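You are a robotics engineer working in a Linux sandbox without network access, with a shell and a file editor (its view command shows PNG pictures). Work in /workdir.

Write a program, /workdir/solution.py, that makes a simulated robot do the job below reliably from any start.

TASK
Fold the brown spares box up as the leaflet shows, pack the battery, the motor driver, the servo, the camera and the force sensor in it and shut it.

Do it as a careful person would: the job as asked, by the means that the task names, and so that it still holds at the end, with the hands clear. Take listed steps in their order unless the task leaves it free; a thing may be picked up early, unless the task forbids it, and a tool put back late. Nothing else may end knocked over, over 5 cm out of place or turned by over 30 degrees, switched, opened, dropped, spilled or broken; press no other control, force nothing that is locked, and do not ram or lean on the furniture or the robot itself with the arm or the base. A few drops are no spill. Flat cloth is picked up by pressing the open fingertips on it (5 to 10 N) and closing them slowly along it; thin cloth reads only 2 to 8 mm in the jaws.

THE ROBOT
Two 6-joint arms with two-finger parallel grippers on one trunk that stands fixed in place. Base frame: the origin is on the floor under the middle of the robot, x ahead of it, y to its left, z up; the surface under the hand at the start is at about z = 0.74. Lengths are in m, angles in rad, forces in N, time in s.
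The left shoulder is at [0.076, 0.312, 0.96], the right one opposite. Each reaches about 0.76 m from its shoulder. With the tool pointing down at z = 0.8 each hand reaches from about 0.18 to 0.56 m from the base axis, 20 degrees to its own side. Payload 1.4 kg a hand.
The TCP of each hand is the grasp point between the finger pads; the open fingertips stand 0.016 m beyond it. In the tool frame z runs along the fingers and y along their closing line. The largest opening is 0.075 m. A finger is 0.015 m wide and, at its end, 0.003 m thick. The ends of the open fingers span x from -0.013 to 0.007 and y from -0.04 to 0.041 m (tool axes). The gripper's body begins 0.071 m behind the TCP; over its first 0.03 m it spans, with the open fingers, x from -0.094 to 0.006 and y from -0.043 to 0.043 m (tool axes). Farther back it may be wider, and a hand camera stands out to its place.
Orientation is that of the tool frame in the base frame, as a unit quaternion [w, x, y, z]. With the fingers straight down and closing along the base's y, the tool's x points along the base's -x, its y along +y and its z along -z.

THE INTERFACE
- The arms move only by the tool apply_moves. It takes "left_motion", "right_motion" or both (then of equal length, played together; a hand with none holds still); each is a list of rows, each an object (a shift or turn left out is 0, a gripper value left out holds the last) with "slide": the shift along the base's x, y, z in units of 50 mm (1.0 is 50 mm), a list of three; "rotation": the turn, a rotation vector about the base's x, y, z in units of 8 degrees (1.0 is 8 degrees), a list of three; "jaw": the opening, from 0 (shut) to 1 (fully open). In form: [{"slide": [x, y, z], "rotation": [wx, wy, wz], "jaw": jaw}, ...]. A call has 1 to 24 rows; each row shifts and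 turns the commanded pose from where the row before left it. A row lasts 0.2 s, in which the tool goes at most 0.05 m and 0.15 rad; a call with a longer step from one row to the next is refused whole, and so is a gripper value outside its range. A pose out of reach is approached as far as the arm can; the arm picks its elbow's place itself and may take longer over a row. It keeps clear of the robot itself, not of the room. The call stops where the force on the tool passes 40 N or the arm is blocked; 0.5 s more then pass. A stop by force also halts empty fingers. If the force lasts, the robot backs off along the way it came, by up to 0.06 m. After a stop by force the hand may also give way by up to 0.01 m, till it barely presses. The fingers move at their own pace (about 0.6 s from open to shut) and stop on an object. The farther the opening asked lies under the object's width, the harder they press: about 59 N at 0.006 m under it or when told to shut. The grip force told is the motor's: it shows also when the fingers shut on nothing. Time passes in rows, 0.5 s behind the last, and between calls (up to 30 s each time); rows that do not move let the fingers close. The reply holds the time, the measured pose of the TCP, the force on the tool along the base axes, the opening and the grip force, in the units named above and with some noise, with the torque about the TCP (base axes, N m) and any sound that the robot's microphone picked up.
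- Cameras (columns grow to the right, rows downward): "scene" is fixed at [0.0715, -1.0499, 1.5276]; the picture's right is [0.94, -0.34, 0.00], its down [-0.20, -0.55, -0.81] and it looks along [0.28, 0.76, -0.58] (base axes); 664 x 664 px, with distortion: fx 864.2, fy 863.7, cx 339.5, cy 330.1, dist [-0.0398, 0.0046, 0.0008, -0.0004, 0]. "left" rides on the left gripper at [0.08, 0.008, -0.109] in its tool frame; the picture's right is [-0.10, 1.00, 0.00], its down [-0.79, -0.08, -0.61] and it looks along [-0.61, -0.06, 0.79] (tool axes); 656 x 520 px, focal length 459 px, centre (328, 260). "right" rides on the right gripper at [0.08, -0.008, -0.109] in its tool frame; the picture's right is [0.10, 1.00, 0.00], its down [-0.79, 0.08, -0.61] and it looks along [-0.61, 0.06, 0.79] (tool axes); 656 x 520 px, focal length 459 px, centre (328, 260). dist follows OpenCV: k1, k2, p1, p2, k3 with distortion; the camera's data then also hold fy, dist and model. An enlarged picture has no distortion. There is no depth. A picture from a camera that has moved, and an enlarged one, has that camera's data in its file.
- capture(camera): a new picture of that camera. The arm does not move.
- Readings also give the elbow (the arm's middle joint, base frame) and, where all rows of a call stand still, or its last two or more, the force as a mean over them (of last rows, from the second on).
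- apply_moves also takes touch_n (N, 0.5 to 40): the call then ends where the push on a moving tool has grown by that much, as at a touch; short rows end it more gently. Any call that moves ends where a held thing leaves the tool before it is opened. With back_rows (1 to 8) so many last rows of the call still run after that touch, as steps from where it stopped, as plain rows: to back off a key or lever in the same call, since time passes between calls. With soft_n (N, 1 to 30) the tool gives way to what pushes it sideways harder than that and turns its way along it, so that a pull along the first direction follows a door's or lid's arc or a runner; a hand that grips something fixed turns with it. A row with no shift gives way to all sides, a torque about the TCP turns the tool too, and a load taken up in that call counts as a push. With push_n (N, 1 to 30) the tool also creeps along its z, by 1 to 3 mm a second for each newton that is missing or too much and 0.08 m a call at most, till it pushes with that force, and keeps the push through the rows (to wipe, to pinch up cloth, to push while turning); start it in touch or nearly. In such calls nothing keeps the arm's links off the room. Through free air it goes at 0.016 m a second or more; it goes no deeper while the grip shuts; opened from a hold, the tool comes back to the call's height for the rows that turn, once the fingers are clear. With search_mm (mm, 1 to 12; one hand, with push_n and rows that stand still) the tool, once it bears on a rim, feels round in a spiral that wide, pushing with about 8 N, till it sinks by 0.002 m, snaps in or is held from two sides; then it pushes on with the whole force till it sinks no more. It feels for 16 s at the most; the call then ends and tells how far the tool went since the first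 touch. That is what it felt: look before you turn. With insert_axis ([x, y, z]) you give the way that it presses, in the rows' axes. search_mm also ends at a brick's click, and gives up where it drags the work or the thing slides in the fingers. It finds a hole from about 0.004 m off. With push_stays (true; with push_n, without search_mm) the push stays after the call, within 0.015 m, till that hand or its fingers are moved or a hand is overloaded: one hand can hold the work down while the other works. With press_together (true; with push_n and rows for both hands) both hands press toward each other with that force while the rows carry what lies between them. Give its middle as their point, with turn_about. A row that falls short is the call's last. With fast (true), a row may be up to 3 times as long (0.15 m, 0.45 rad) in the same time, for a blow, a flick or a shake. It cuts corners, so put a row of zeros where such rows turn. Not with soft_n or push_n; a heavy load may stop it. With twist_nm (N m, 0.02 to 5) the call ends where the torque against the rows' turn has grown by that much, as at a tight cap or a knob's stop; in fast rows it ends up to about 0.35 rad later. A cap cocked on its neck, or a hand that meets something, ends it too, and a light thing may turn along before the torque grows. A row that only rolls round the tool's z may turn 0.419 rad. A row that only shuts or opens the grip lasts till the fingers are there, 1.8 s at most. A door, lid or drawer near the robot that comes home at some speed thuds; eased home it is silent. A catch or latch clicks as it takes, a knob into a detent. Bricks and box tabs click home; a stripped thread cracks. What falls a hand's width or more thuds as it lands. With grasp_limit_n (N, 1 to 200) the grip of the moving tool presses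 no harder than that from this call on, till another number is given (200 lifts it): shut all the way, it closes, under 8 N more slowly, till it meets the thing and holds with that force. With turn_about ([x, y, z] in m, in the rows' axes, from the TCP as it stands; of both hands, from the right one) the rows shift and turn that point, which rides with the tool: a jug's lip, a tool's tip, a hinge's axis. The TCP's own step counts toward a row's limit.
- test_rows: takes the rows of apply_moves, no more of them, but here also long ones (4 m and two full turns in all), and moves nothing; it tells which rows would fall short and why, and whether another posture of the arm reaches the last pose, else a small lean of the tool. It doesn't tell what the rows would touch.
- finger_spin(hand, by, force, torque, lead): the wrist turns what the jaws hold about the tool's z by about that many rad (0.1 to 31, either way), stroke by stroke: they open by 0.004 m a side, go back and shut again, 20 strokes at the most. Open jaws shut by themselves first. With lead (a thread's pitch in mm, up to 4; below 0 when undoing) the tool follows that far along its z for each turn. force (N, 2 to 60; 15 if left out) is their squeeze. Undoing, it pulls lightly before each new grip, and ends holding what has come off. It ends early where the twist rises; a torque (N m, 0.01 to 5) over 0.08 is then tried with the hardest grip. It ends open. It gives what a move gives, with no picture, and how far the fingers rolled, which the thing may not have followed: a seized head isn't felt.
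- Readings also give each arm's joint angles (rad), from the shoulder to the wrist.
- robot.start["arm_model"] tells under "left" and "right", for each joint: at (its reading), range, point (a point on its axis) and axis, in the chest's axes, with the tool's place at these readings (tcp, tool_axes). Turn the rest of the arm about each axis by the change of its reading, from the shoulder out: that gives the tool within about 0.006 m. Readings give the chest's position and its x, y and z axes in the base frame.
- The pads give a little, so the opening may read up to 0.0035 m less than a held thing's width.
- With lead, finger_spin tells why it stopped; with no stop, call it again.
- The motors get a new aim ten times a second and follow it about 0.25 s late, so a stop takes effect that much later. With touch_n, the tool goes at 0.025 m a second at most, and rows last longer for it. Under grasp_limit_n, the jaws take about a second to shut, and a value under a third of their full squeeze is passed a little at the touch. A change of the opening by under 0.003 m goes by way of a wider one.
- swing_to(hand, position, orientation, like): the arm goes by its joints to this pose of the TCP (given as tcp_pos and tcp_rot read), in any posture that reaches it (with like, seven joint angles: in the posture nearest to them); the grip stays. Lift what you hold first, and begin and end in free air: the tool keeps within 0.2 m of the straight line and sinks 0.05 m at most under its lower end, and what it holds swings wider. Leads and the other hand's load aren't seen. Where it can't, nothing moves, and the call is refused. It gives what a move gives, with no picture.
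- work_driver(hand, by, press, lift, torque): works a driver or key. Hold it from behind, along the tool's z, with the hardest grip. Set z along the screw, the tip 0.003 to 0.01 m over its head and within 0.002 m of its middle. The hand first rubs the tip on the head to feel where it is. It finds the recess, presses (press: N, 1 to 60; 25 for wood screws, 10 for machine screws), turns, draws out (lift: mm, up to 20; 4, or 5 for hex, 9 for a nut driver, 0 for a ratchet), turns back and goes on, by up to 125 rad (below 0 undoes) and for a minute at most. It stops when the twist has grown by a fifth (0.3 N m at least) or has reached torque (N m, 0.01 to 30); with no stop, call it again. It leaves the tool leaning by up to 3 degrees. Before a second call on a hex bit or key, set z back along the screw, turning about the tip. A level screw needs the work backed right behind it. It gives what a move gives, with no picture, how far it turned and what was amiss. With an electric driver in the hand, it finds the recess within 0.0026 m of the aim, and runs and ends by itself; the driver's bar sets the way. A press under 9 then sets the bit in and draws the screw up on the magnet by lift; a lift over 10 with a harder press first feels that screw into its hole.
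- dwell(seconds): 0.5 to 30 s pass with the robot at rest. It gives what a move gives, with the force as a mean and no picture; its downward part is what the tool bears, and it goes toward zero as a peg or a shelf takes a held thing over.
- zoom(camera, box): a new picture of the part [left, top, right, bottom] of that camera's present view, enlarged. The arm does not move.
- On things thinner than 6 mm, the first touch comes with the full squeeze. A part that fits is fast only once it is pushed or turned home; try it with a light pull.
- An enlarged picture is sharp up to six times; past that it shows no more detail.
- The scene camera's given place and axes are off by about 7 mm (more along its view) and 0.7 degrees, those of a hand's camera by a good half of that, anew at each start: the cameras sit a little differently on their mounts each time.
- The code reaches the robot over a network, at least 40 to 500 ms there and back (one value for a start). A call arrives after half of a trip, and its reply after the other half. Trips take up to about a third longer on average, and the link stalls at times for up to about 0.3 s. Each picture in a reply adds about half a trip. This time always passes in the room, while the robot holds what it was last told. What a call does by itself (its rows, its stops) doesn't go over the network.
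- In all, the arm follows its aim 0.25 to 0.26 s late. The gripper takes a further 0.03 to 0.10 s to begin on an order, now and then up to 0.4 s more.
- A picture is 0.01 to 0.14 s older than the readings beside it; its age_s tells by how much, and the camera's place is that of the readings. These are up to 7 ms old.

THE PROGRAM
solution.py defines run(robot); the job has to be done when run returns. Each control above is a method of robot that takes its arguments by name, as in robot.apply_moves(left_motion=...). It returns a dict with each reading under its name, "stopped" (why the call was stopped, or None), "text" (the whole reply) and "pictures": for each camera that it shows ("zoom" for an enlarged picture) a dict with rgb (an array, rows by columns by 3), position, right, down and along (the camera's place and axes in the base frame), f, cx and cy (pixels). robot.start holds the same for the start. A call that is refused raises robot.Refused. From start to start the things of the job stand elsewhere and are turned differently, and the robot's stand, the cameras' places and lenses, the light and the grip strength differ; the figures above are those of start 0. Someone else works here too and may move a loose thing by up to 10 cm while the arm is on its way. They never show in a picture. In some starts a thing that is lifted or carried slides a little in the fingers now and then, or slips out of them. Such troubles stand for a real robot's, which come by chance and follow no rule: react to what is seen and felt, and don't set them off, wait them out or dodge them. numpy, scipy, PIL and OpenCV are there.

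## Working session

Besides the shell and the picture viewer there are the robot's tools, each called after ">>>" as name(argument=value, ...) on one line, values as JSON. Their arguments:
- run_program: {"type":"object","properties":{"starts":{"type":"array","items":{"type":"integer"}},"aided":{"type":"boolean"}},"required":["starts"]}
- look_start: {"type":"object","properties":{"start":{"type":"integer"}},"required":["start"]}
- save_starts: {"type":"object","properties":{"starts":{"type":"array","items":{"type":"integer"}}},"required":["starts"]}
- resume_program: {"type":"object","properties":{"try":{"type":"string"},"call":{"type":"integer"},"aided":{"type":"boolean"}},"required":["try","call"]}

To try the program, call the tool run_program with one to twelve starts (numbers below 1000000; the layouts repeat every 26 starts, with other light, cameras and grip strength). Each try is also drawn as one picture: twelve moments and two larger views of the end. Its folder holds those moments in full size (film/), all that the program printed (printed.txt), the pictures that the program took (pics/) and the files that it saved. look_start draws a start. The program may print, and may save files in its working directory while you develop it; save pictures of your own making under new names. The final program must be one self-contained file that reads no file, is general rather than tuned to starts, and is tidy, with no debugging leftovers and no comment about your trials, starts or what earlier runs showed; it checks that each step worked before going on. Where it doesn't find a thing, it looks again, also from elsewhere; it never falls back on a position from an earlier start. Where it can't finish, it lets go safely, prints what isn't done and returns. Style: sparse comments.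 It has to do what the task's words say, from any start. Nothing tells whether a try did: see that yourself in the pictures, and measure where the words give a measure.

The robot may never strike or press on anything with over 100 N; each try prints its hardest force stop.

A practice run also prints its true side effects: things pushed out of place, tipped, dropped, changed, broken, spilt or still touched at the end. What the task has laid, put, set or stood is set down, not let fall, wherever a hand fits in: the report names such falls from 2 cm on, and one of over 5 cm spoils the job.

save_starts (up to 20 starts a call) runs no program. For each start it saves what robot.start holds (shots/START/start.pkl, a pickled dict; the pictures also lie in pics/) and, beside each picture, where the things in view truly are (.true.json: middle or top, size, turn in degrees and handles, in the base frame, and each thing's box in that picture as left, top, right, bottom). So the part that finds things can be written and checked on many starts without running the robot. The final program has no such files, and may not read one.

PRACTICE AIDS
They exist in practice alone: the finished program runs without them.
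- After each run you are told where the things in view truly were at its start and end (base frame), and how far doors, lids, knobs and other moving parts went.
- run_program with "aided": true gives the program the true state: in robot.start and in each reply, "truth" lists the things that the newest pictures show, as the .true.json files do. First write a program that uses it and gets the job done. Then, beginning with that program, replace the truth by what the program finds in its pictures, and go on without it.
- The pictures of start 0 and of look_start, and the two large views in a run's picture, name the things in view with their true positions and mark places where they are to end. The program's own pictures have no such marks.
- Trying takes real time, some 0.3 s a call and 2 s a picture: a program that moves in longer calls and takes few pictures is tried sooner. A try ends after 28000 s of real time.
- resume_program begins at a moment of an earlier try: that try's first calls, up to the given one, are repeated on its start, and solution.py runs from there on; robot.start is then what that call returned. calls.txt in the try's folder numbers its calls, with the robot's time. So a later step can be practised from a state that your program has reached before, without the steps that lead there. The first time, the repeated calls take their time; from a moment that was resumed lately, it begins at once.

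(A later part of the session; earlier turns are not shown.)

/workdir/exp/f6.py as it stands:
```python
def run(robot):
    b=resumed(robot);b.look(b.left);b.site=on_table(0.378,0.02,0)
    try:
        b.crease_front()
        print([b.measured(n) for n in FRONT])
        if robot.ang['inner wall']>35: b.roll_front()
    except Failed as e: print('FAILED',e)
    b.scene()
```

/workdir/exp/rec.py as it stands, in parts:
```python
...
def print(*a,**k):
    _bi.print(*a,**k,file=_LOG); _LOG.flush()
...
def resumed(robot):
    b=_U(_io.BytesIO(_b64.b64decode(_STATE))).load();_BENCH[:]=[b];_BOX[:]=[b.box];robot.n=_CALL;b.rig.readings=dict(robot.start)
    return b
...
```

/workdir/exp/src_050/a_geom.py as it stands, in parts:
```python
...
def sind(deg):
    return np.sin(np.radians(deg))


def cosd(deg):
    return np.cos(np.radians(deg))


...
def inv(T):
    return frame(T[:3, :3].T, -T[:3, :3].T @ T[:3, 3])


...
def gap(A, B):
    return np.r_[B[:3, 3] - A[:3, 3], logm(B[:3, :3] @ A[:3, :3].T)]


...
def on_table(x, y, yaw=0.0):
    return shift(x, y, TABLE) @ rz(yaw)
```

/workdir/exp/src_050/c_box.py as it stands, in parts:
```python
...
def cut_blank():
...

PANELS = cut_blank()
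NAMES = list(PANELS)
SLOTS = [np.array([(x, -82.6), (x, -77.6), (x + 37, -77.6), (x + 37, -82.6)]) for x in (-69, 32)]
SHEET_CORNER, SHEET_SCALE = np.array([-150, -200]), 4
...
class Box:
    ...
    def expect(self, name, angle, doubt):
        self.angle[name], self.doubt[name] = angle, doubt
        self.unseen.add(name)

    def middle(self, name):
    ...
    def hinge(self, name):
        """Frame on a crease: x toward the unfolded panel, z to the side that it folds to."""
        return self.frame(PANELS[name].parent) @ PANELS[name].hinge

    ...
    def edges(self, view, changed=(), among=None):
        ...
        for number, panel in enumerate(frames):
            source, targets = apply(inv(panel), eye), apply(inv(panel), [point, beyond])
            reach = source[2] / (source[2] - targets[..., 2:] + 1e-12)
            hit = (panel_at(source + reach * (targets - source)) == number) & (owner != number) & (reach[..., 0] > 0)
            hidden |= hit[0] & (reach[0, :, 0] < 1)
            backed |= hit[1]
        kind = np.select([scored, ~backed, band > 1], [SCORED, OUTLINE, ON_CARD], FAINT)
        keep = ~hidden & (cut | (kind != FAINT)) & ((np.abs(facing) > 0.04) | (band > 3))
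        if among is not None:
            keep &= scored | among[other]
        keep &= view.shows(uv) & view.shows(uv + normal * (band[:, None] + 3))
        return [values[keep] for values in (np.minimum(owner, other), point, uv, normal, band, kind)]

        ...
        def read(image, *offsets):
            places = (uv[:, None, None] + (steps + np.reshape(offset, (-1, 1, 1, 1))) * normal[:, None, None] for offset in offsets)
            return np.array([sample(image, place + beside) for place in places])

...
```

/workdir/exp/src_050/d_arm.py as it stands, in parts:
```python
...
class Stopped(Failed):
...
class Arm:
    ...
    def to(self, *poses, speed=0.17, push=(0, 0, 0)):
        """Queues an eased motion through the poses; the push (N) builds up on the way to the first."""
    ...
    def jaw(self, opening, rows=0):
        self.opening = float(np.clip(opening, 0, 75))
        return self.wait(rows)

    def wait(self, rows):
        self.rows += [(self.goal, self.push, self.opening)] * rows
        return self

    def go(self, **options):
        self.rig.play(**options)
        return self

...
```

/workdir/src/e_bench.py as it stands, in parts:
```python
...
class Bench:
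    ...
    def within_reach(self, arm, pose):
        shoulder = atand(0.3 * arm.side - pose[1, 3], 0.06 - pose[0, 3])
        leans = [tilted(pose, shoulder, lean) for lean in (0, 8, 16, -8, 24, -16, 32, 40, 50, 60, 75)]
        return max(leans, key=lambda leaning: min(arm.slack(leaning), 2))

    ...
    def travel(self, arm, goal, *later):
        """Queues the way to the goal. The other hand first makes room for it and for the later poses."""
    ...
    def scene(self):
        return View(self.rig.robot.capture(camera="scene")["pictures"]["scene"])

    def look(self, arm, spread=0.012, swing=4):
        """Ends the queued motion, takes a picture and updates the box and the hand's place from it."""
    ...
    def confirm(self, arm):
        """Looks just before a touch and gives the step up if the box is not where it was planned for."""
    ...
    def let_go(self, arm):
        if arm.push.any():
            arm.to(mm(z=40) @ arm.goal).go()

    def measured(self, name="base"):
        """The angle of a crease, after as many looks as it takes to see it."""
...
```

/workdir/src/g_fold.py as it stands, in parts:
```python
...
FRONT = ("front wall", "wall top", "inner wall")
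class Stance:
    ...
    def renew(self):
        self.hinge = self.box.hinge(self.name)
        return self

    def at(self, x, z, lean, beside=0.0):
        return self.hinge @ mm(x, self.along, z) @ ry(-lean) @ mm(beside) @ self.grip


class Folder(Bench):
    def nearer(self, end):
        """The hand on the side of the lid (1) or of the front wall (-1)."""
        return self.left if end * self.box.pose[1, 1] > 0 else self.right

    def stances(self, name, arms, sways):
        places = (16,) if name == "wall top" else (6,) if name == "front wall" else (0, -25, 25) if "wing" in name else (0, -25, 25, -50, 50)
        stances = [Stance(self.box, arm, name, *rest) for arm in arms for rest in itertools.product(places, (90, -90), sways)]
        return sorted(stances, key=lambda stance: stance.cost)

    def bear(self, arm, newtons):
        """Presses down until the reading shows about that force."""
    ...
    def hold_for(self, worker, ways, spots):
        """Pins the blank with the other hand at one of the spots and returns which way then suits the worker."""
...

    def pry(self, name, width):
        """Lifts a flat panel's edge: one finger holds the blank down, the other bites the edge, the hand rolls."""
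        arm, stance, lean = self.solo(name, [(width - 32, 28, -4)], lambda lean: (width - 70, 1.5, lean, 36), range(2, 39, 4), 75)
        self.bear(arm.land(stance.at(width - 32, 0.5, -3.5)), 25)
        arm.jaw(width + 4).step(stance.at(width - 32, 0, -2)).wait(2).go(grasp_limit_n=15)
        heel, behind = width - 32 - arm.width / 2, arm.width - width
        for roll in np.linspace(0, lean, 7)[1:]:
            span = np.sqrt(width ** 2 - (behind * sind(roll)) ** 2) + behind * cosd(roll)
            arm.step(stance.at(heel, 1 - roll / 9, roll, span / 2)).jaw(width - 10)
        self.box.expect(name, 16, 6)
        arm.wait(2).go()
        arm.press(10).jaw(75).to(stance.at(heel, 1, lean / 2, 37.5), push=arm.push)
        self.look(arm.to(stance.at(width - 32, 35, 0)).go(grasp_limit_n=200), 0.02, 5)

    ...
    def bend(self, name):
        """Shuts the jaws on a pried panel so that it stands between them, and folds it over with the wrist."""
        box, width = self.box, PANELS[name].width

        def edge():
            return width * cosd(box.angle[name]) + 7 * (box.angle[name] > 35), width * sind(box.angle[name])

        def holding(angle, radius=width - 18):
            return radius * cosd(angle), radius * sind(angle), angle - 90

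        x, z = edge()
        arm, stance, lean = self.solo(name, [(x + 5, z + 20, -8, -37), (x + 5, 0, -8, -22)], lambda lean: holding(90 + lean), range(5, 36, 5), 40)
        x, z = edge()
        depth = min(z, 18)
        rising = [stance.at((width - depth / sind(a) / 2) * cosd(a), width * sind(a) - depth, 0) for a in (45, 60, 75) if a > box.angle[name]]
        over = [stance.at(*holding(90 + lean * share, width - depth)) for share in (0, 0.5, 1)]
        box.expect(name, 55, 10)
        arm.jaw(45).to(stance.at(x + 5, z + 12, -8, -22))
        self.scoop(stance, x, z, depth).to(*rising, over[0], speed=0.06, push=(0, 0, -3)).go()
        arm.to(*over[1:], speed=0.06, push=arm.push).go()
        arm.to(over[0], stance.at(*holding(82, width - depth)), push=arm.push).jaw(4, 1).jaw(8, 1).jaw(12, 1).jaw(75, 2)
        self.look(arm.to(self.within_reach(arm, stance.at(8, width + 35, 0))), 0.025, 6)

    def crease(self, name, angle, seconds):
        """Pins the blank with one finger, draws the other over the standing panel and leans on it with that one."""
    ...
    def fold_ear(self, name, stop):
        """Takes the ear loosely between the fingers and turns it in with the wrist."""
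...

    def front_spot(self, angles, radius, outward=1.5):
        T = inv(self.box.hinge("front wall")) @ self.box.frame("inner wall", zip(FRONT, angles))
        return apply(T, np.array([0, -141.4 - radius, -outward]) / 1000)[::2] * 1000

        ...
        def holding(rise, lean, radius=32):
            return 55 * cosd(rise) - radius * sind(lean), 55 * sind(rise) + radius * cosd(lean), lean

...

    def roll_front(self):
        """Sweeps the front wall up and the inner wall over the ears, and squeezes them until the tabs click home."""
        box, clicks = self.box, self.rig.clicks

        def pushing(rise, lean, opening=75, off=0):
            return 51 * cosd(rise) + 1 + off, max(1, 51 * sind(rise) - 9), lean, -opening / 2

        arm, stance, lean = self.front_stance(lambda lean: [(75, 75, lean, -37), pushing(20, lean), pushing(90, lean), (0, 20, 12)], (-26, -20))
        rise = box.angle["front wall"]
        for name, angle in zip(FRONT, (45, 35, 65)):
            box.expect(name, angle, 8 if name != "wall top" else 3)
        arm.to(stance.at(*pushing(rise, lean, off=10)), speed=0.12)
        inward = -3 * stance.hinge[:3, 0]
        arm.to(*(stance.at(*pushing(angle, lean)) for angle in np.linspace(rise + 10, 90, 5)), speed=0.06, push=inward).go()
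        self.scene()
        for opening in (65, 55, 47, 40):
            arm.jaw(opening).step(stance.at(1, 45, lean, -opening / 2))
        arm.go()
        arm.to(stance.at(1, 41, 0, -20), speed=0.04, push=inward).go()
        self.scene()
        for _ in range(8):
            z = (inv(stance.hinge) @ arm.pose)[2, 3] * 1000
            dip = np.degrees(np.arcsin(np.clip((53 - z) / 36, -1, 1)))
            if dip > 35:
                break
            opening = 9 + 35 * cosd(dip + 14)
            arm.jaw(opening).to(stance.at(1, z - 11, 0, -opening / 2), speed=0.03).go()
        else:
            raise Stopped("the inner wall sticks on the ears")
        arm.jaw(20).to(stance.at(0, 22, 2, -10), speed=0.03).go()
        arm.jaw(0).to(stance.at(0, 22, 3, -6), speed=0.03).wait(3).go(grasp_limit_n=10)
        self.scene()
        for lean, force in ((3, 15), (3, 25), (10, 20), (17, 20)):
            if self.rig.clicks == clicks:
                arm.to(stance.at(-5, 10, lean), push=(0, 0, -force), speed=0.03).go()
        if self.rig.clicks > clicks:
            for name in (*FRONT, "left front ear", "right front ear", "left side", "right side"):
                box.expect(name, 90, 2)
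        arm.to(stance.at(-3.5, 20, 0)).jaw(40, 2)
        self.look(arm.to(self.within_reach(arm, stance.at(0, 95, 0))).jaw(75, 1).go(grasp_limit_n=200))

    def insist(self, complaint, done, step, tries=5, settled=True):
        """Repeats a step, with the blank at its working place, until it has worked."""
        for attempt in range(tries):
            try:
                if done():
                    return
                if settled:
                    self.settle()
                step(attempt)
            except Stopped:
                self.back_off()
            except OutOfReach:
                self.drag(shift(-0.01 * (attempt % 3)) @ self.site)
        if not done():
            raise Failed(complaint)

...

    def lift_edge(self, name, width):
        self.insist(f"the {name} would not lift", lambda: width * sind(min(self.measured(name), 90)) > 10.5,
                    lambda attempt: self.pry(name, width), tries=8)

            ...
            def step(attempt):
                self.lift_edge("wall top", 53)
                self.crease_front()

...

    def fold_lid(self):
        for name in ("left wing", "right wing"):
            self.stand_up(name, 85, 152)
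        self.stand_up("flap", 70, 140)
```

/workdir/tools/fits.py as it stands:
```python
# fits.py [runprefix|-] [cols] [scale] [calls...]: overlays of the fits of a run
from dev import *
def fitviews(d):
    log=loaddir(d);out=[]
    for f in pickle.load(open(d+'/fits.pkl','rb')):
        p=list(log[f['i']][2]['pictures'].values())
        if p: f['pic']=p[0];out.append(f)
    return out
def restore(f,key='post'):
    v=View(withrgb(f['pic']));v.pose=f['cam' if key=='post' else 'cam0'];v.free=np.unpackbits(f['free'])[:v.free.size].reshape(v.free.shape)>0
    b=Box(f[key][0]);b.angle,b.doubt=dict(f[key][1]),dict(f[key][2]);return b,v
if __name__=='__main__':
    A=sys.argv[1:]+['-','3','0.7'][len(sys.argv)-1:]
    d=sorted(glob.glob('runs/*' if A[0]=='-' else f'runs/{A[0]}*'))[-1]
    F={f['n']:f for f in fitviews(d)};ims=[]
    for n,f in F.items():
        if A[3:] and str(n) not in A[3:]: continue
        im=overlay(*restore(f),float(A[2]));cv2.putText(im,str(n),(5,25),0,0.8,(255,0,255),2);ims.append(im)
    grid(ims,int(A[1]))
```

```bash
cd /workdir; ./lg 051 200 | cut -c1-190; tail -3 runs/050*/calls.txt; head -3 runs/050*/calls.txt
```

```text
#198 t170 | box 340,37,1 rs=87 rfe=-15 rbe=-15 ls=21
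  #199 fit 18/221 box 385,33,3.0 cam 0,-0,0,-1,0,0 wt=5~2(-0) iw=11~2(-0) rs=83~1(87) rfe=64~1(-15) rbe=76~1(-15) ls=80~1(21)
  #199 fit 143/174 box 343,41,3.2 cam 0,-0,-3,-1,1,0 iw=7~2(-0) rfe=64~1(-15) rbe=76~1(-15) ls=79~1(21)
  #199 fit 95/181 box 350,-2,2.9 cam -0,-0,-4,6,-8,0 fw=118~2(0) wt=5~10(-0) iw=92~10(-0) rs=90~1(87) rfe=83~2(-15) rbe=1~2(-15) ls=78~2(21) lfe=66~10 lbe=76~10
hold 3 234 0.051 -27.14 False
#200 t177 l -0,115,43 d 12,-19,22 F -1,2,0 w75.2 | box 340,37,1
  #201 fit 155/192 box 341,39,2.7 cam 0,-0,-1,1,2,0 rbe=76~1(-15) ls=80~1(21) lbe=75~1(0)
  #201 fit 155/192 box 341,39,2.7 cam 0,-0,-1,1,3,0 rbe=76~1(-15) ls=80~1(21) lbe=75~1(0)
  #201 fit 177/188 box 342,41,2.8 cam 0,-0,-2,8,-1,0 fw=-2~10(0) wt=-0~10 iw=8~10 rs=88~1(87) rfe=64~10 rbe=-14~1(-15) ls=18~6(21) lfe=74~10 lbe=92~8(0)
#202 t181 l 0,115,3 d -4,0,-0 F -1,7,21 w75.1 | box 340,35,1
#203 t184 r -6,-156,28 d -3,-1,-2 F 1,-1,0 w74.9 | box 340,35,1
  #204 fit 173/183 box 341,41,2.8 cam 0,-0,-1,-5,2,-1 iw=5~1(-0) rfe=64~1(-15) lfe=75~1(-0) lbe=92~1(0)
  #204 fit 173/183 box 341,41,2.8 cam 0,-0,-1,-5,2,-0 iw=5~1(-0) rfe=64~1(-15) lfe=75~1(-0) lbe=92~1(0)
  #204 fit 202/208 box 341,41,2.9 cam 0,-0,-1,-6,-1,-0 fw=1~1(0) wt=-8~3(-0) iw=8~3(-0) rs=86~1 rfe=-16~1(-15) rbe=-14~10(-15) ls=15~7 lfe=75~7(-0) lbe=92~10(0)
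#205 t190 r -6,-141,46 d -2,-2,-6 F 0,-1,0 w0.0 | box 340,34,1
#206 t191 r -6,-141,46 d -7,-6,-16 F -0,-1,1 w0.0 | box 340,34,1
#207 t193 r -6,-127,27 d 2,14,-22 F 0,0,6 w0.0 | box 340,34,1
#208 t194 r -6,-125,41 d -0,1,-5 F 3,1,-2 w0.0 | box 340,34,1
#209 t196 r -6,-95,77 d 3,9,-8 F -3,-5,0 w0.0 | box 340,34,1
#210 t200 r -6,-121,111 d -0,-1,-3 F 2,1,-0 w74.9 | box 340,34,1
  #211 fit 241/269 box 345,38,2.7 cam 0,0,-0,-6,2,0 fw=-0~1(-0) wt=21~3(-0) iw=9~3(0) lbe=92~1(0)
  #211 fit 241/269 box 345,38,2.7 cam 0,0,-0,-6,2,-0 fw=-0~1(-0) wt=21~3(-0) iw=9~3(0) lbe=92~1(0)
  #211 fit 241/270 box 345,38,2.7 cam 0,-0,-0,-5,3,0 fw=-1~1(-0) wt=16~6(-0) iw=15~6(0) rs=86~1 rfe=-15~1 rbe=-14~2(-15) ls=18~10 lfe=74~10 lbe=92~10(0)
#212 t205 r -67,-135,77 d 1,-1,-2 F 1,1,1 w74.9 | box 340,34,1
  #213 fit 271/319 box 343,39,2.8 cam 0,0,-2,-3,2,-0 wt=11~2(-0) iw=-11~3(0) lfe=75~1(-0) lbe=92~1(0)
  #213 fit 271/319 box 343,39,2.8 cam 0,0,-2,-3,2,-0 wt=11~2(-0) iw=-11~3(0) lfe=75~1(-0) lbe=92~1(0)
  #213 fit 289/322 box 341,39,2.7 cam 0,0,-0,-5,9,-0 fw=-4~1(-0) wt=7~5(-0) iw=15~5(0) rs=80~4 rfe=-15~1 rbe=-16~8(-15) ls=25~3 lfe=1~1(-0) lbe=92~10(0)
#214 t210 r -36,-195,74 d -2,0,-2 F -1,-0,0 w74.9 | box 340,34,1
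  #215 fit 265/279 box 342,40,3.0 cam -0,0,-2,-3,1,0 wt=8~2(-0) iw=-5~2(0) lbe=92~1(0)
[np.float64(-0.7340678139446047), np.float64(7.728335214674572), np.float64(-4.955518885422707)]
217 430.6 s apply_moves
218 433.5 s apply_moves
219 433.6 s capture
1 2.5 s apply_moves
2 2.6 s capture
3 2.8 s capture
```

>>> resume_program(try="050_start7", call=198, aided=true)

```text
start 7: the program ran to its end; ended at 475 s after 39 calls; force stops 0; side effects: spares back is still touched; picture: runs/052_start7/film.png
truly, at the start (base frame, m): brown spares box middle [0.429, -0.003, 0.741], turned 4.0 degrees; battery middle [0.605, 0.455, 0.749], turned 95.0 degrees; brown spares box inside top [0.428, -0.001, 0.743], turned 4.0 degrees; motor driver middle [0.534, 0.351, 0.749], turned -92.0 degrees; servo middle [0.293, -0.195, 0.75], turned -96.0 degrees; camera middle [0.519, -0.249, 0.75], turned -110.0 degrees; force sensor middle [0.336, 0.433, 0.749], turned -4.0 degrees; brown spares box left lid wing middle [0.309, 0.209, 0.741], turned to 0.0 degrees (shut 90.0, open 0.0); brown spares box lid middle [0.415, 0.213, 0.741], turned to 0.0 degrees (shut 90.0, open 0.0); brown spares box left back ear middle [0.306, 0.099, 0.741], turned to 0.0 degrees (shut 90.0, open 0.0); brown spares box lid flap middle [0.408, 0.313, 0.741], turned to 0.0 degrees (shut 90.0, open 0.0); brown spares box back wall middle [0.421, 0.107, 0.741], turned to -0.0 degrees (shut 90.0, open 0.0); brown spares box right lid wing middle [0.52, 0.223, 0.741], turned to 0.0 degrees (shut 90.0, open 0.0); brown spares box left side middle [0.313, -0.011, 0.741], turned to 0.0 degrees (shut 90.0, open 0.0); brown spares box right back ear middle [0.537, 0.114, 0.741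], turned to 0.0 degrees (shut 90.0, open 0.0); top tool chest drawer middle [0.611, -0.7, 0.872], slid to 0.0 (shut 0.0, open 0.375)
truly, at the end (base frame, m): brown spares box middle [0.378, 0.019, 0.741], turned 0.0 degrees; battery middle [0.605, 0.455, 0.749], turned 95.0 degrees; brown spares box inside top [0.378, 0.02, 0.743], turned 0.0 degrees; motor driver middle [0.534, 0.351, 0.749], turned -92.0 degrees; camera middle [0.519, -0.249, 0.75], turned -110.0 degrees; brown spares box back wall middle [0.377, 0.129, 0.741], turned to -0.0 degrees (shut 90.0, open 0.0); brown spares box left back ear middle [0.306, 0.108, 0.77], turned to 75.4 degrees (shut 90.0, open 0.0); brown spares box right back ear middle [0.449, 0.109, 0.771], turned to 76.2 degrees (shut 90.0, open 0.0); brown spares box inner wall middle [0.378, -0.118, 0.781], turned to 70.7 degrees (shut 90.0, open 0.0); brown spares box lid middle [0.376, 0.235, 0.742], turned to 0.3 degrees (shut 90.0, open 0.0); brown spares box left front ear middle [0.309, -0.072, 0.771], turned to 75.6 degrees (shut 90.0, open 0.0); brown spares box front wall middle [0.378, -0.091, 0.748], turned to 15.7 degrees (shut 90.0, open 0.0); brown spares box wall top middle [0.378, -0.117, 0.756], turned to 9.8 degrees (shut 90.0, open 0.0); brown spares box right front ear middle [0.449, -0.077, 0.771], turned to 64.7 degrees (shut 90.0, open 0.0); brown spares box left lid wing middle [0.271, 0.238, 0.742], turned to 0.3 degrees (shut 90.0, open 0.0); brown spares box right lid wing middle [0.482, 0.239, 0.742], turned to 0.1 degrees (shut 90.0, open 0.0)
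truly, parts that move: brown spares box left lid wing turns from 90 (shut) to 0 (open) degrees: 0 at the start, 0 to 0.4 on the way, 0.3 at the end; brown spares box lid turns from 90 (shut) to 0 (open) degrees: 0 at the start, 0 to 0.3 on the way, 0.3 at the end; brown spares box left back ear turns from 90 (shut) to 0 (open) degrees: 0 at the start, 0 to 75.4 on the way, 75.4 at the end; brown spares box lid flap turns from 90 (shut) to 0 (open) degrees: 0 at the start, 0 to 0 on the way, 0 at the end; brown spares box back wall turns from 90 (shut) to 0 (open) degrees: -0 at the start, -0.5 to 10.7 on the way, -0 at the end; brown spares box right lid wing turns from 90 (shut) to 0 (open) degrees: 0 at the start, 0 to 0.2 on the way, 0.1 at the end; brown spares box left side turns from 90 (shut) to 0 (open) degrees: 0 at the start, 0 to 145.3 on the way, 77.6 at the end; brown spares box right back ear turns from 90 (shut) to 0 (open) degrees: 0 at the start, -14.6 to 140.4 on the way, 76.2 at the end
```

```bash
cd /workdir; ./lg 052 200 | cut -c1-190; ls runs/052*/pics
```

```text
#198 t399 | box 376,22,0 rbe=76 rs=83 ls=81 lfe=75 rfe=64 wt=8
  #199 fit 222/251 box 379,27,1.5 cam -0,-0,-1,4,0,0
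hold 2 239 0.054 -27.14 False
#200 t405 l 0,115,43 d -1,1,-0 F -1,-0,1 w75.2 | box 376,22,0 lbe=75
  #201 fit 143/169 box 380,26,1.7 cam -0,0,-1,-0,2,-0
  #201 fit 143/169 box 380,26,1.7 cam -0,0,-1,-0,2,-0
  #201 fit 143/169 box 380,26,1.7 cam -0,0,-1,-0,2,-0
#202 t408 l 0,115,3 d -2,-1,0 F 1,3,14 w75.2 | box 377,20,0
#203 t409 l 0,115,3 d -5,-1,-2 F 2,7,24 w75.2 | box 377,20,0
#204 t412 r -6,-154,39 d 0,2,1 F -1,0,1 w74.6 | box 378,20,0 iw=8
  #205 fit 178/188 box 380,26,1.7 cam 0,-0,0,-5,0,-0
#206 t422 r -6,-141,34 d -1,0,5 F -1,-3,14 w2.1 | box 378,19,0 wt=12 iw=77
#207 t423 r -6,-141,34 d -5,-2,-2 F -3,-3,29 w2.1 | box 378,19,0 fw=-2 wt=3 iw=88
#208 t425 r -6,-126,28 d -2,1,1 F 2,7,29 w2.2 | box 378,19,0 iw=120
#209 t426 r -6,-124,43 d 2,-0,0 F -5,-3,-0 w1.9 | box 378,19,0/tilt1 fw=4 wt=14 iw=102
#210 t427 r -6,-94,78 d 1,-15,7 F -1,-11,0 w1.7 | box 378,21,0/tilt11 bw=11 fw=11 iw=89
#211 t432 r -6,-121,111 d -0,2,-1 F 3,2,-0 w75.0 | box 378,19,0 bw=-0 fw=1 wt=10 iw=62
  #212 fit 193/267 box 382,24,1.8 cam 0,-0,-1,-4,2,0 fw=1~1(1) wt=15~3(10) iw=56~3(62)
  #212 fit 193/267 box 382,24,1.7 cam 0,-0,-1,-4,2,0 fw=1~1(1) wt=15~3(10) iw=56~3(62)
  #212 fit 190/267 box 382,24,1.7 cam 0,-0,-1,-4,2,0 fw=1~1(1) wt=14~3(10) iw=56~3(62)
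#213 t436 r -80,-108,70 d -1,1,0 F 3,2,-1 w75.0 | box 378,19,0
  #214 fit 294/397 box 381,27,1.9 cam 0,0,-2,-4,3,-0 fw=0~1(1) wt=15~2(10) iw=55~2(62)
  #214 fit 295/397 box 381,27,1.9 cam 0,0,-2,-4,3,-0 fw=0~1(1) wt=15~2(10) iw=55~2(62)
  #214 fit 295/397 box 381,27,1.9 cam 0,0,-2,-4,3,-0 fw=0~1(1) wt=15~2(10) iw=55~2(62)
#215 t442 r -32,-43,84 d 0,1,2 F -0,-1,0 w75.0 | box 378,19,0
  #216 fit 197/266 box 381,26,1.9 cam -0,0,-1,-2,-2,0 fw=0~1(1) iw=55~1(62)
  #216 fit 206/266 box 381,25,1.9 cam -0,0,-1,-3,-2,0 fw=0~1(1) iw=55~1(62)
  #216 fit 198/266 box 381,26,1.9 cam -0,0,-1,-2,-2,0 fw=0~1(1) wt=16~2 iw=55~2(62)
[np.float64(0.4215880301309919), np.float64(15.388503320012681), np.float64(55.35510263667238)]
hold 6 244 0.100 -25.64 True
#217 t448 r -6,-128,93 d -1,1,-1 F 1,1,-1 w75.0 | box 378,19,0
  #218 fit 241/323 box 381,24,1.8 cam 0,-0,1,-5,7,-0 wt=16~1(10) iw=56~1(62)
  #218 fit 241/323 box 381,24,1.8 cam 0,-0,1,-5,7,-0 wt=16~1(10) iw=56~1(62)
  #218 fit 245/328 box 381,24,1.8 cam 0,0,1,-4,7,0 fw=-0~1(1) wt=16~1(10) iw=56~1(62)
#219 t452 r -6,-54,60 d -2,-33,-9 F 0,-16,7 w75.0 | box 378,19,0 rfe=68 fw=37 wt=16 iw=70
#221 t454 r -6,-70,55 d -2,-27,-5 F 4,-13,12 w41.7 | box 378,19,0 rfe=70 fw=43 wt=22 iw=81
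#222 t455 r -6,-67,42 d -1,-20,6 F -2,-11,7 w40.2 | box 378,19,0 ls=78 lfe=79 rfe=80 fw=55 wt=18
#224 t457 r -6,-67,38 d -2,-26,6 F 2,-6,7 w41.3 | box 378,19,0 lfe=76 rfe=73 fw=48 wt=18
#225 t458 r -6,-68,33 d -2,-30,6 F -0,-9,7 w40.1 | box 378,19,0 rfe=69 fw=40 iw=85
#226 t460 r -6,-69,28 d -2,-35,7 F 3,-9,9 w37.1 | box 378,19,0 rfe=65 fw=34
#227 t461 r -6,-71,24 d -3,-37,7 F 3,-9,8 w33.5 | box 378,19,0 fw=28 iw=88
#228 t462 r -6,-77,23 d -3,-40,7 F -2,-14,5 w19.2 | box 378,19,0 fw=25
#229 t464 r -6,-81,23 d -4,-37,6 F 5,-8,4 w14.1 | box 378,19,0 fw=15 iw=95
#231 t465 r -6,-81,11 d -5,-39,1 F 1,-9,18 w14.1 | box 378,19,0 fw=-0 wt=9 iw=119
#232 t466 r -6,-81,11 d -6,-40,-2 F 4,-4,30 w14.9 | box 378,19,0 wt=2 iw=128
#233 t467 r -6,-81,11 d -5,-37,-2 F -1,-9,16 w14.8 | box 378,19,0 rfe=69 wt=6 iw=130
#234 t467 r -6,-81,11 d -4,-35,-3 F -4,-14,8 w14.6 | box 378,19,0 rfe=73 wt=12 iw=128
#235 t472 r -6,-86,96 d 1,0,-2 F 0,0,-2 w75.3 | box 378,19,0 rfe=65 fw=16 wt=10 iw=71
#235 t472 | box 378,19,0
  #236 fit 116/222 box 382,25,1.9 cam 0,0,-3,-1,2,-0 fw=38~1(16) wt=36~3(10) iw=134~3(71)
  #236 fit 117/222 box 381,25,1.9 cam 0,0,-3,-1,3,-0 fw=38~1(16) wt=36~3(10) iw=134~3(71)
  #236 fit 152/231 box 381,25,2.0 cam 0,0,0,-5,2,-0 fw=32~2(16) wt=49~7(10) iw=123~6(71) rs=73~1 rfe=64~1(65) rbe=78~2(76) ls=75~8 lfe=76~2(76) lbe=76~10(75)
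243_left.json
243_left.png
245_left.json
245_left.png
249_right.json
249_right.png
257_right.json
257_right.png
259_right.json
259_right.png
261_right.json
261_right.png
264_right.json
264_right.png
266_scene.json
266_scene.png
269_scene.json
269_scene.png
276_scene.json
276_scene.png
282_right.json
282_right.png
283_scene.json
283_scene.png
```

```bash
cd /workdir && ./py <<'E'
s=open('src/g_fold.py').read()
old=s[s.index("    def front_spot(self"):s.index("    def insist(self")]
new='''    def roll_front(self):
        """Lifts the front wall by the inner wall, pushes it up, tucks the inner wall over the ears and rubs it down into the slots."""
        box, arm, clicks = self.box, self.nearer(-1), self.rig.clicks
        offers = list(itertools.product(self.stances("front wall", [arm], (0, -10, 10)), (-42, -35)))
        ways = [(stance.cost + lean, 50, [stance.at(55, 26, 0), stance.at(15, 78, 10), stance.at(50, 10, lean, -37),
                                          stance.at(0, 42, lean, -37), stance.at(-5, 15, 10)]) for stance, lean in offers]
        stance, lean = offers[self.hold_for(arm, ways, [(abs(x) / 5 + y / 4, x, y) for x in (-30, 0, 30) for y in (25, 42)])]
        self.confirm(self.travel(arm.jaw(75), stance.renew().at(50, 105, 0)))
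        outward, up, rise = stance.renew().hinge[:3, 0], np.array([0, 0, 1]), box.angle["front wall"]

        def along(angles, newtons):
            return [newtons * (up * cosd(angle) - outward * sind(angle)) for angle in angles]

        if rise < 24:
            angles = np.linspace(rise, 72, 5)
            lifting = [stance.at(55 * cosd(a) - 26 * sind(a / 7), 55 * sind(a) + 26, a / 7) for a in angles]
            box.expect("front wall", 30, 8)
            arm.to(lifting[0]).jaw(0, 3).to(*lifting[1:], speed=0.07, push=along(angles[1:], 2.5)).go()
            self.scene()
            arm.to(lifting[3], lifting[2]).jaw(8, 1).jaw(75, 2).go()
            rise = 30
        for name, angle in zip(FRONT, (45, 25, 65)):
            box.expect(name, angle, 8 if name != "wall top" else 3)
        angles = np.linspace(rise - 10, 92, 6)
        sweep = [stance.at(42 * cosd(a) + 2, 42 * sind(a), lean, -37.5) for a in angles]
        arm.to(stance.at(55 * cosd(rise) + 18, 55 * sind(rise) - 8, -15, -37.5), stance.at(*(inv(stance.hinge) @ sweep[0])[:3:2, 3] * 1000, lean)).go()
        arm.to(*sweep[1:], speed=0.06, push=along(angles[1:], 4)).go()
        self.scene()
        for opening in (66, 57, 49, 42):
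            arm.jaw(opening).step(stance.at(0.5, 42, lean, -opening / 2))
        arm.go()
        arm.to(*(stance.at(0.5, 41, lean * share, -21) for share in (0.66, 0.33, 0)), speed=0.04, push=-3 * outward).go()
        self.scene()
        for _ in range(8):
            z = (inv(stance.hinge) @ arm.pose)[2, 3] * 1000
            dip = np.degrees(np.arcsin(np.clip((53 - z) / 36, -1, 1)))
            if dip > 35:
                break
            opening = 9 + 35 * cosd(dip + 14)
            arm.jaw(opening).to(stance.at(1, z - 11, 0, -opening / 2), speed=0.03, push=-2 * outward).go()
        else:
            raise Stopped("the inner wall sticks on the ears")
        arm.jaw(20).to(stance.at(0, 22, 2, -10), speed=0.03).go()
        arm.jaw(0).to(stance.at(0, 22, 3, -6), speed=0.03).wait(3).go(grasp_limit_n=10)
        self.scene()
        for lean, force in ((3, 15), (3, 25), (10, 20), (17, 20)):
            if self.rig.clicks == clicks:
                arm.to(stance.at(-5, 10, lean), push=(0, 0, -force), speed=0.03).go()
        if self.rig.clicks > clicks:
            for name in (*FRONT, "left front ear", "right front ear", "left side", "right side"):
                box.expect(name, 90, 2)
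        arm.to(stance.at(-3.5, 20, 0)).jaw(40, 2)
        self.look(arm.to(self.within_reach(arm, stance.at(0, 95, 0))).jaw(75, 1).go(grasp_limit_n=200))

'''
s=s.replace(old,new)
s=s.replace('''places = (16,) if name == "wall top" else (6,) if name == "front wall" else''','''places = (14,) if name in FRONT else''')
open('src/g_fold.py','w').write(s)
E
./py <<'E'
import numpy as np
# clearance of inner finger's face from inner wall tip for outer tip on r=42 circle
s=lambda a:np.sin(np.radians(a));c=lambda a:np.cos(np.radians(a))
for lean in (-15,-25,-35,-42):
  o=[]
  for th,a in ((30,20),(30,30),(45,45),(60,60),(75,75),(90,90)):
    tip=np.array([48*c(th)+6.9*c(th+10)+46*c(th+72),48*s(th)+6.9*s(th+10)+46*s(th+72)])
    f=np.array([42*c(a)+2,42*s(a)]);ax=np.array([s(-lean),c(lean)]);n=np.array([-c(lean),s(-lean)])
    o.append(f'{th}: in {(tip-f)@n:.0f} depth {(tip-f)@ax:.0f}')
  print(lean,o)
E
./py tools/fits.py 052 3 0.7 212 214 218
```

```text
-15 ['30: in 19 depth 56', '30: in 15 depth 50', '45: in 27 depth 45', '60: in 38 depth 37', '75: in 47 depth 26', '90: in 52 depth 14']
-25 ['30: in 29 depth 52', '30: in 23 depth 47', '45: in 35 depth 40', '60: in 44 depth 30', '75: in 51 depth 18', '90: in 54 depth 5']
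-35 ['30: in 37 depth 46', '30: in 31 depth 42', '45: in 41 depth 33', '60: in 49 depth 22', '75: in 53 depth 9', '90: in 54 depth -5']
-42 ['30: in 43 depth 41', '30: in 36 depth 38', '45: in 45 depth 28', '60: in 51 depth 16', '75: in 54 depth 2', '90: in 53 depth -11']
```

View /workdir/v/a.png

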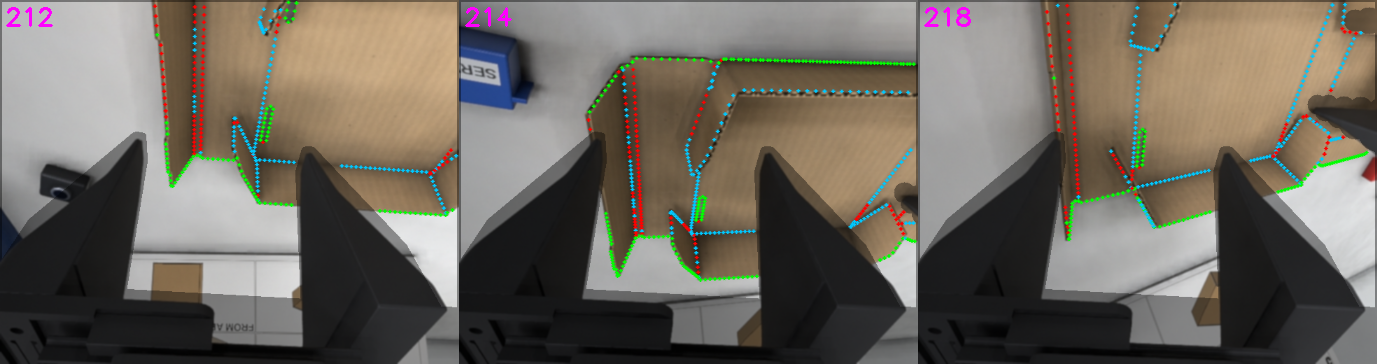

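```bash
cd /workdir && ./py <<'E'
s=open('src/g_fold.py').read()
s=s.replace("stance.at(*(inv(stance.hinge) @ sweep[0])[:3:2, 3] * 1000, lean)).go()","sweep[0]).go()")
s=s.replace('''        arm.to(*over[1:], speed=0.06, push=arm.push).go()
        arm.to(over[0], stance.at(*holding(82, width - depth)), push=arm.push)''','''        if name == "inner wall":
            box.expect("wall top", 10, 1.5)
            self.bear(arm, 25)
        arm.to(*over[1:], speed=0.06, push=arm.push).wait(2).go()
        arm.to(over[0], stance.at(*holding(82, width - depth)), push=(0, 0, -3))''')
s=s.replace("def pry(self, name, width):","def pry(self, name):").replace('''the hand rolls."""
''','''the hand rolls."""
        width = PANELS[name].width
''')
old=s[s.index("    def lift_edge(self"):s.index("    def fold_lid")]
new='''    def raise_panel(self, name):
        def step(attempt):
            self.insist(f"the {name} would not lift", lambda: PANELS[name].width * sind(min(self.measured(name), 90)) > 10.5,
                        lambda attempt: self.pry(name), tries=8)
            self.bend(name)

        self.insist(f"the {name} would not rise", lambda: self.measured(name) > 42, step)

    def stand_up(self, name, least, angle):
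        self.raise_panel(name)
        self.insist(f"the {name} would not stay up", lambda: self.measured(name) > least,
                    lambda attempt: self.crease(name, angle + attempt, 2 + attempt))

    def fold_tray(self):
        for name in ("right side", "left side"):
            self.stand_up(name, 71, 140)
        for name in ("left front ear", "right front ear", "right back ear", "left back ear"):
            self.insist(f"the {name} would not stay in", lambda: self.box.angle[name] > 55 and self.measured(name) > 55,
                        lambda attempt: self.fold_ear(name, 145))
        self.raise_panel("inner wall")
        self.insist("the inner wall's tabs would not go home", lambda: self.measured("front wall") > 82, lambda attempt: self.roll_front(), tries=2)

'''
s=s.replace(old,new)
open('src/g_fold.py','w').write(s)
s=open('src/c_box.py').read()
s=s.replace('''PANELS = cut_blank()
''','''PANELS = cut_blank()
PANELS["inner wall"].width -= 3
''')
s=s.replace('''        if among is not None:
            keep &= scored | among[other]
''','''        keep &= ~(scored & np.isin(other, [NAMES.index("wall top"), NAMES.index("inner wall")]))
        if among is not None:
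            keep &= scored | among[other]
''')
s=s.replace('''        self.unseen.add(name)
''','''        if doubt > 2.5:
            self.unseen.add(name)
''')
open('src/c_box.py','w').write(s)
open('exp/f6.py','w').write('''def run(robot):
    b=resumed(robot);b.box.angle['wall top']=0;b.box.doubt['wall top']=0.1;b.box.expect('inner wall',16,6);b.look(b.left);b.site=on_table(0.378,0.02,0)
    try:
        b.raise_panel('inner wall')
        b.roll_front()
    except Failed as e: print('FAILED',e)
    b.scene()
''')
E
./mk f6 050_start7 198
```

```text
(no output)
```

>>> resume_program(try="050_start7", call=198, aided=true)

```text
start 7: the program ran to its end; ended at 466 s after 36 calls; force stops 0; side effects: spares is still touched; spares front is still touched; spares inner is still touched; picture: runs/053_start7/film.png
truly, at the start (base frame, m): brown spares box middle [0.429, -0.003, 0.741], turned 4.0 degrees; battery middle [0.605, 0.455, 0.749], turned 95.0 degrees; brown spares box inside top [0.428, -0.001, 0.743], turned 4.0 degrees; motor driver middle [0.534, 0.351, 0.749], turned -92.0 degrees; servo middle [0.293, -0.195, 0.75], turned -96.0 degrees; camera middle [0.519, -0.249, 0.75], turned -110.0 degrees; force sensor middle [0.336, 0.433, 0.749], turned -4.0 degrees; brown spares box left lid wing middle [0.309, 0.209, 0.741], turned to 0.0 degrees (shut 90.0, open 0.0); brown spares box lid middle [0.415, 0.213, 0.741], turned to 0.0 degrees (shut 90.0, open 0.0); brown spares box left back ear middle [0.306, 0.099, 0.741], turned to 0.0 degrees (shut 90.0, open 0.0); brown spares box lid flap middle [0.408, 0.313, 0.741], turned to 0.0 degrees (shut 90.0, open 0.0); brown spares box back wall middle [0.421, 0.107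, 0.741], turned to -0.0 degrees (shut 90.0, open 0.0); brown spares box right lid wing middle [0.52, 0.223, 0.741], turned to 0.0 degrees (shut 90.0, open 0.0); brown spares box left side middle [0.313, -0.011, 0.741], turned to 0.0 degrees (shut 90.0, open 0.0); brown spares box right back ear middle [0.537, 0.114, 0.741], turned to 0.0 degrees (shut 90.0, open 0.0); top tool chest drawer middle [0.611, -0.7, 0.872], slid to 0.0 (shut 0.0, open 0.375)
truly, at the end (base frame, m): brown spares box middle [0.375, 0.02, 0.741], turned 0.0 degrees; battery middle [0.605, 0.455, 0.749], turned 95.0 degrees; brown spares box inside top [0.375, 0.022, 0.743], turned 0.0 degrees; motor driver middle [0.534, 0.351, 0.749], turned -92.0 degrees; camera middle [0.519, -0.249, 0.75], turned -110.0 degrees; force sensor middle [0.336, 0.433, 0.749], turned -4.0 degrees; brown spares box inner wall middle [0.375, -0.047, 0.78], turned to 110.7 degrees (shut 90.0, open 0.0); brown spares box wall top middle [0.376, -0.066, 0.793], turned to 20.4 degrees (shut 90.0, open 0.0); brown spares box front wall middle [0.376, -0.067, 0.766], turned to 89.6 degrees (shut 90.0, open 0.0); brown spares box left back ear middle [0.306, 0.109, 0.768], turned to 75.2 degrees (shut 90.0, open 0.0); brown spares box left front ear middle [0.311, -0.064, 0.768], turned to 90.0 degrees (shut 90.0, open 0.0); brown spares box left side middle [0.281, 0.019, 0.766], turned to 84.0 degrees (shut 90.0, open 0.0); brown spares box back wall middle [0.374, 0.131, 0.742], turned to 0.1 degrees (shut 90.0, open 0.0); brown spares box right front ear middle [0.44, -0.063, 0.768], turned to 90.0 degrees (shut 90.0, open 0.0); brown spares box right back ear middle [0.442, 0.11, 0.768], turned to 76.1 degrees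 (shut 90.0, open 0.0); brown spares box right side middle [0.469, 0.021, 0.766], turned to 84.0 degrees (shut 90.0, open 0.0)
truly, parts that move: brown spares box left lid wing turns from 90 (shut) to 0 (open) degrees: 0 at the start, 0 to 0.3 on the way, 0.3 at the end; brown spares box lid turns from 90 (shut) to 0 (open) degrees: 0 at the start, 0 to 0 on the way, 0 at the end; brown spares box left back ear turns from 90 (shut) to 0 (open) degrees: 0 at the start, 0 to 75.4 on the way, 75.2 at the end; brown spares box lid flap turns from 90 (shut) to 0 (open) degrees: 0 at the start, 0 to 0 on the way, 0 at the end; brown spares box back wall turns from 90 (shut) to 0 (open) degrees: -0 at the start, -0 to 0.3 on the way, 0.1 at the end; brown spares box right lid wing turns from 90 (shut) to 0 (open) degrees: 0 at the start, 0 to 0 on the way, 0 at the end; brown spares box left side turns from 90 (shut) to 0 (open) degrees: 0 at the start, 0 to 84 on the way, 84 at the end; brown spares box right back ear turns from 90 (shut) to 0 (open) degrees: 0 at the start, 0 to 76.4 on the way, 76.1 at the end
```

```bash
cd /workdir; ./lg 053 200 | cut -c1-190; ls runs/053*/pics | grep png | tr '\n' ' '
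```

```text
#198 t399 | box 376,22,0 rbe=76 lbe=75 rs=83 ls=81 lfe=75 rfe=64
  #199 fit 214/244 box 379,27,1.5 cam -0,-0,-1,4,-0,0 iw=16~4
#200 t403 r -67,-178,87 d -2,3,4 F -0,-0,2 w74.6 | box 376,22,0 iw=8 wt=8
  #201 fit 160/173 box 379,28,1.2 cam 0,-0,-1,-0,1,-0 wt=0~0(8) iw=16~1(8)
solo inner wall right -14 2.84 35
#202 t406 l -72,344,200 d 1,-0,2 F 1,-0,-2 w75.2 | box 376,22,0
#203 t408 r -14,-154,40 d 1,2,1 F -0,-0,1 w74.6 | box 376,22,0
  #204 fit 119/128 box 379,27,1.1 cam 0,0,-0,-5,1,0 wt=0~0(8) iw=16~1(8)
#205 t418 r -14,-141,35 d -0,4,3 F 3,-1,13 w2.0 | box 373,26,1 iw=75 wt=13
#205 t418 | box 373,26,1
#206 t419 r -14,-141,35 d -1,3,2 F 3,0,22 w2.0 | box 373,26,1 iw=81 wt=7
#207 t421 r -14,-122,29 d -1,1,0 F 1,3,16 w1.9 | box 373,20,1 iw=119
#208 t426 r -14,-149,83 d -1,-1,-2 F -2,-1,-1 w74.5 | box 373,22,0 iw=61 wt=9
  #209 fit 114/142 box 376,27,1.7 cam 0,0,-0,-3,3,-0 iw=60~2(61)
  #209 fit 114/142 box 376,27,1.7 cam 0,0,-0,-3,3,-0 iw=60~2(61)
  #209 fit 115/142 box 376,27,1.7 cam 0,0,-0,-3,3,-0 iw=60~2(61)
#210 t429 r -67,-156,114 d -0,-0,-1 F 3,1,-1 w74.5 | box 373,22,0
  #211 fit 206/251 box 376,28,1.8 cam 0,0,-1,-4,1,0 iw=58~2(61)
  #211 fit 206/251 box 376,28,1.8 cam 0,0,-1,-4,1,-0 iw=58~2(61)
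  #211 fit 205/251 box 376,28,1.8 cam 0,0,-1,-4,1,0 iw=58~2(61)
hold 6 128 0.040 -38.66 False
#212 t434 l -30,42,43 d -0,1,1 F 1,0,2 w75.2 | box 373,22,0
  #213 fit 259/306 box 377,29,2.2 cam 0,-0,0,9,3,-0
  #213 fit 258/305 box 377,29,2.2 cam 0,-0,0,9,3,0
  #213 fit 258/305 box 377,29,2.2 cam 0,-0,0,9,3,0
#214 t438 l -30,42,3 d -5,-1,-0 F -2,6,27 w74.8 | box 373,21,0
#215 t439 r -14,-136,106 d 0,-0,1 F -5,-2,0 w74.5 | box 373,21,0
  #216 fit 171/209 box 378,25,1.7 cam -0,0,-0,-6,-5,0
  #216 fit 172/209 box 378,25,1.7 cam -0,0,-0,-6,-5,0
  #216 fit 172/209 box 378,25,1.7 cam -0,0,-0,-6,-5,0
#217 t445 r -14,-99,80 d 2,1,-1 F -4,-5,-6 w1.9 | box 374,21,0 ls=78 lfe=84 rfe=82 fw=68 iw=25 wt=6
#219 t448 r -14,-129,60 d 2,1,-1 F -1,-0,-1 w75.0 | box 374,21,0 lfe=76 rfe=65 fw=32 iw=54 wt=8
#220 t450 r -14,-100,41 d -0,1,2 F -4,0,1 w75.0 | box 374,21,0
#221 t452 r -14,-59,69 d -1,-1,-1 F -4,-4,0 w75.0 | box 374,20,0 ls=77 lfe=88 rfe=88 fw=84
#223 t454 r -14,-71,58 d -1,3,3 F -1,-3,3 w42.6 | box 374,21,1 lfe=93 rfe=96 fw=91
#224 t456 r -14,-66,42 d -1,1,15 F 2,-5,12 w42.2 | box 374,21,1 lfe=94 iw=78 wt=9
#226 t457 r -14,-66,47 d 0,0,7 F 1,-5,9 w43.4 | box 374,21,1 ls=79 rfe=95 iw=82 wt=12
#227 t458 r -14,-66,43 d 0,1,9 F 2,-4,9 w43.3 | box 374,21,1 iw=85
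#228 t459 r -14,-66,41 d -0,3,6 F -1,-3,4 w41.9 | box 374,21,1 ls=81 lfe=92 rfe=92 iw=91 wt=15
#229 t460 r -14,-67,36 d -1,4,6 F 3,0,7 w41.5 | box 374,21,1 iw=98 wt=14
#230 t461 r -14,-68,31 d -1,4,9 F 2,-1,11 w39.3 | box 374,20,1 ls=82 iw=101
#231 t463 r -14,-69,29 d -2,4,8 F 4,-1,8 w37.6 | box 374,20,1 iw=105 wt=15
#232 t464 r -14,-70,27 d -2,4,9 F 1,-3,9 w35.8 | box 374,20,1 ls=83 lfe=91 rfe=91 iw=107 wt=16
   !! 233 ['stopped in row 1 (right hand): the held thing left the tool; the commanded pose is now the measured one']
#233 t466 r -14,-71,25 d -3,2,8 F -4,-1,1 w34.3 | box 375,20,0 ls=84 lfe=90 rfe=90 fw=90 iw=111 wt=20
FAILED the inner wall sticks on the ears
244_left.png 246_right.png 249_right.png 255_right.png 257_right.png 259_left.png 262_right.png 265_scene.png 269_scene.png 272_scene.png 281_scene.png 
```

```bash
cd /workdir && ./py <<'E'
s=open('src/g_fold.py').read()
s=s.replace('''        arm.to(*(stance.at(0.5, 41, lean * share, -21) for share in (0.66, 0.33, 0)), speed=0.04, push=-3 * outward).go()
        self.scene()
''','''        arm.to(*(stance.at(0.5, 41, lean * share, -21) for share in (0.66, 0.33, 0)), speed=0.04, push=-3 * outward - 4 * up).go()
        self.tuck_front(stance)

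    def tuck_front(self, stance):
        """Works the inner wall down over the ears and rubs it downward until the tabs click home."""
        box, arm, clicks, outward = self.box, stance.arm, self.rig.clicks, stance.hinge[:3, 0]
''')
s=s.replace("box, arm, clicks = self.box, self.nearer(-1), self.rig.clicks","box, arm = self.box, self.nearer(-1)")
s=s.replace("speed=0.03, push=-2 * outward).go()","speed=0.04, push=(0, 0, -7) - 2 * outward).go()")
s=s.replace("arm.jaw(20).to(stance.at(0, 22, 2, -10), speed=0.03).go()","arm.jaw(20).to(stance.at(0, 24, 2, -10), speed=0.03, push=(0, 0, -3)).go()")
s=s.replace("stance.at(0, 22, 3, -6), speed=0.03)","stance.at(0, 24, 3, -6), speed=0.03)")
open('src/g_fold.py','w').write(s)
open('exp/f7.py','w').write('''def run(robot):
    b=resumed(robot);a=b.right
    st=min(b.stances('front wall',[a],(0,-10,10)),key=lambda s:np.linalg.norm(gap(s.at(.5,41,0,-21),a.goal)))
    try:
        b.tuck_front(st)
        b.let_go(b.left)
        print([b.measured(n) for n in FRONT])
    except Failed as e: print('FAILED',e)
    b.scene()
''')
E
./mk f7 053_start7 224
```

```text
(no output)
```

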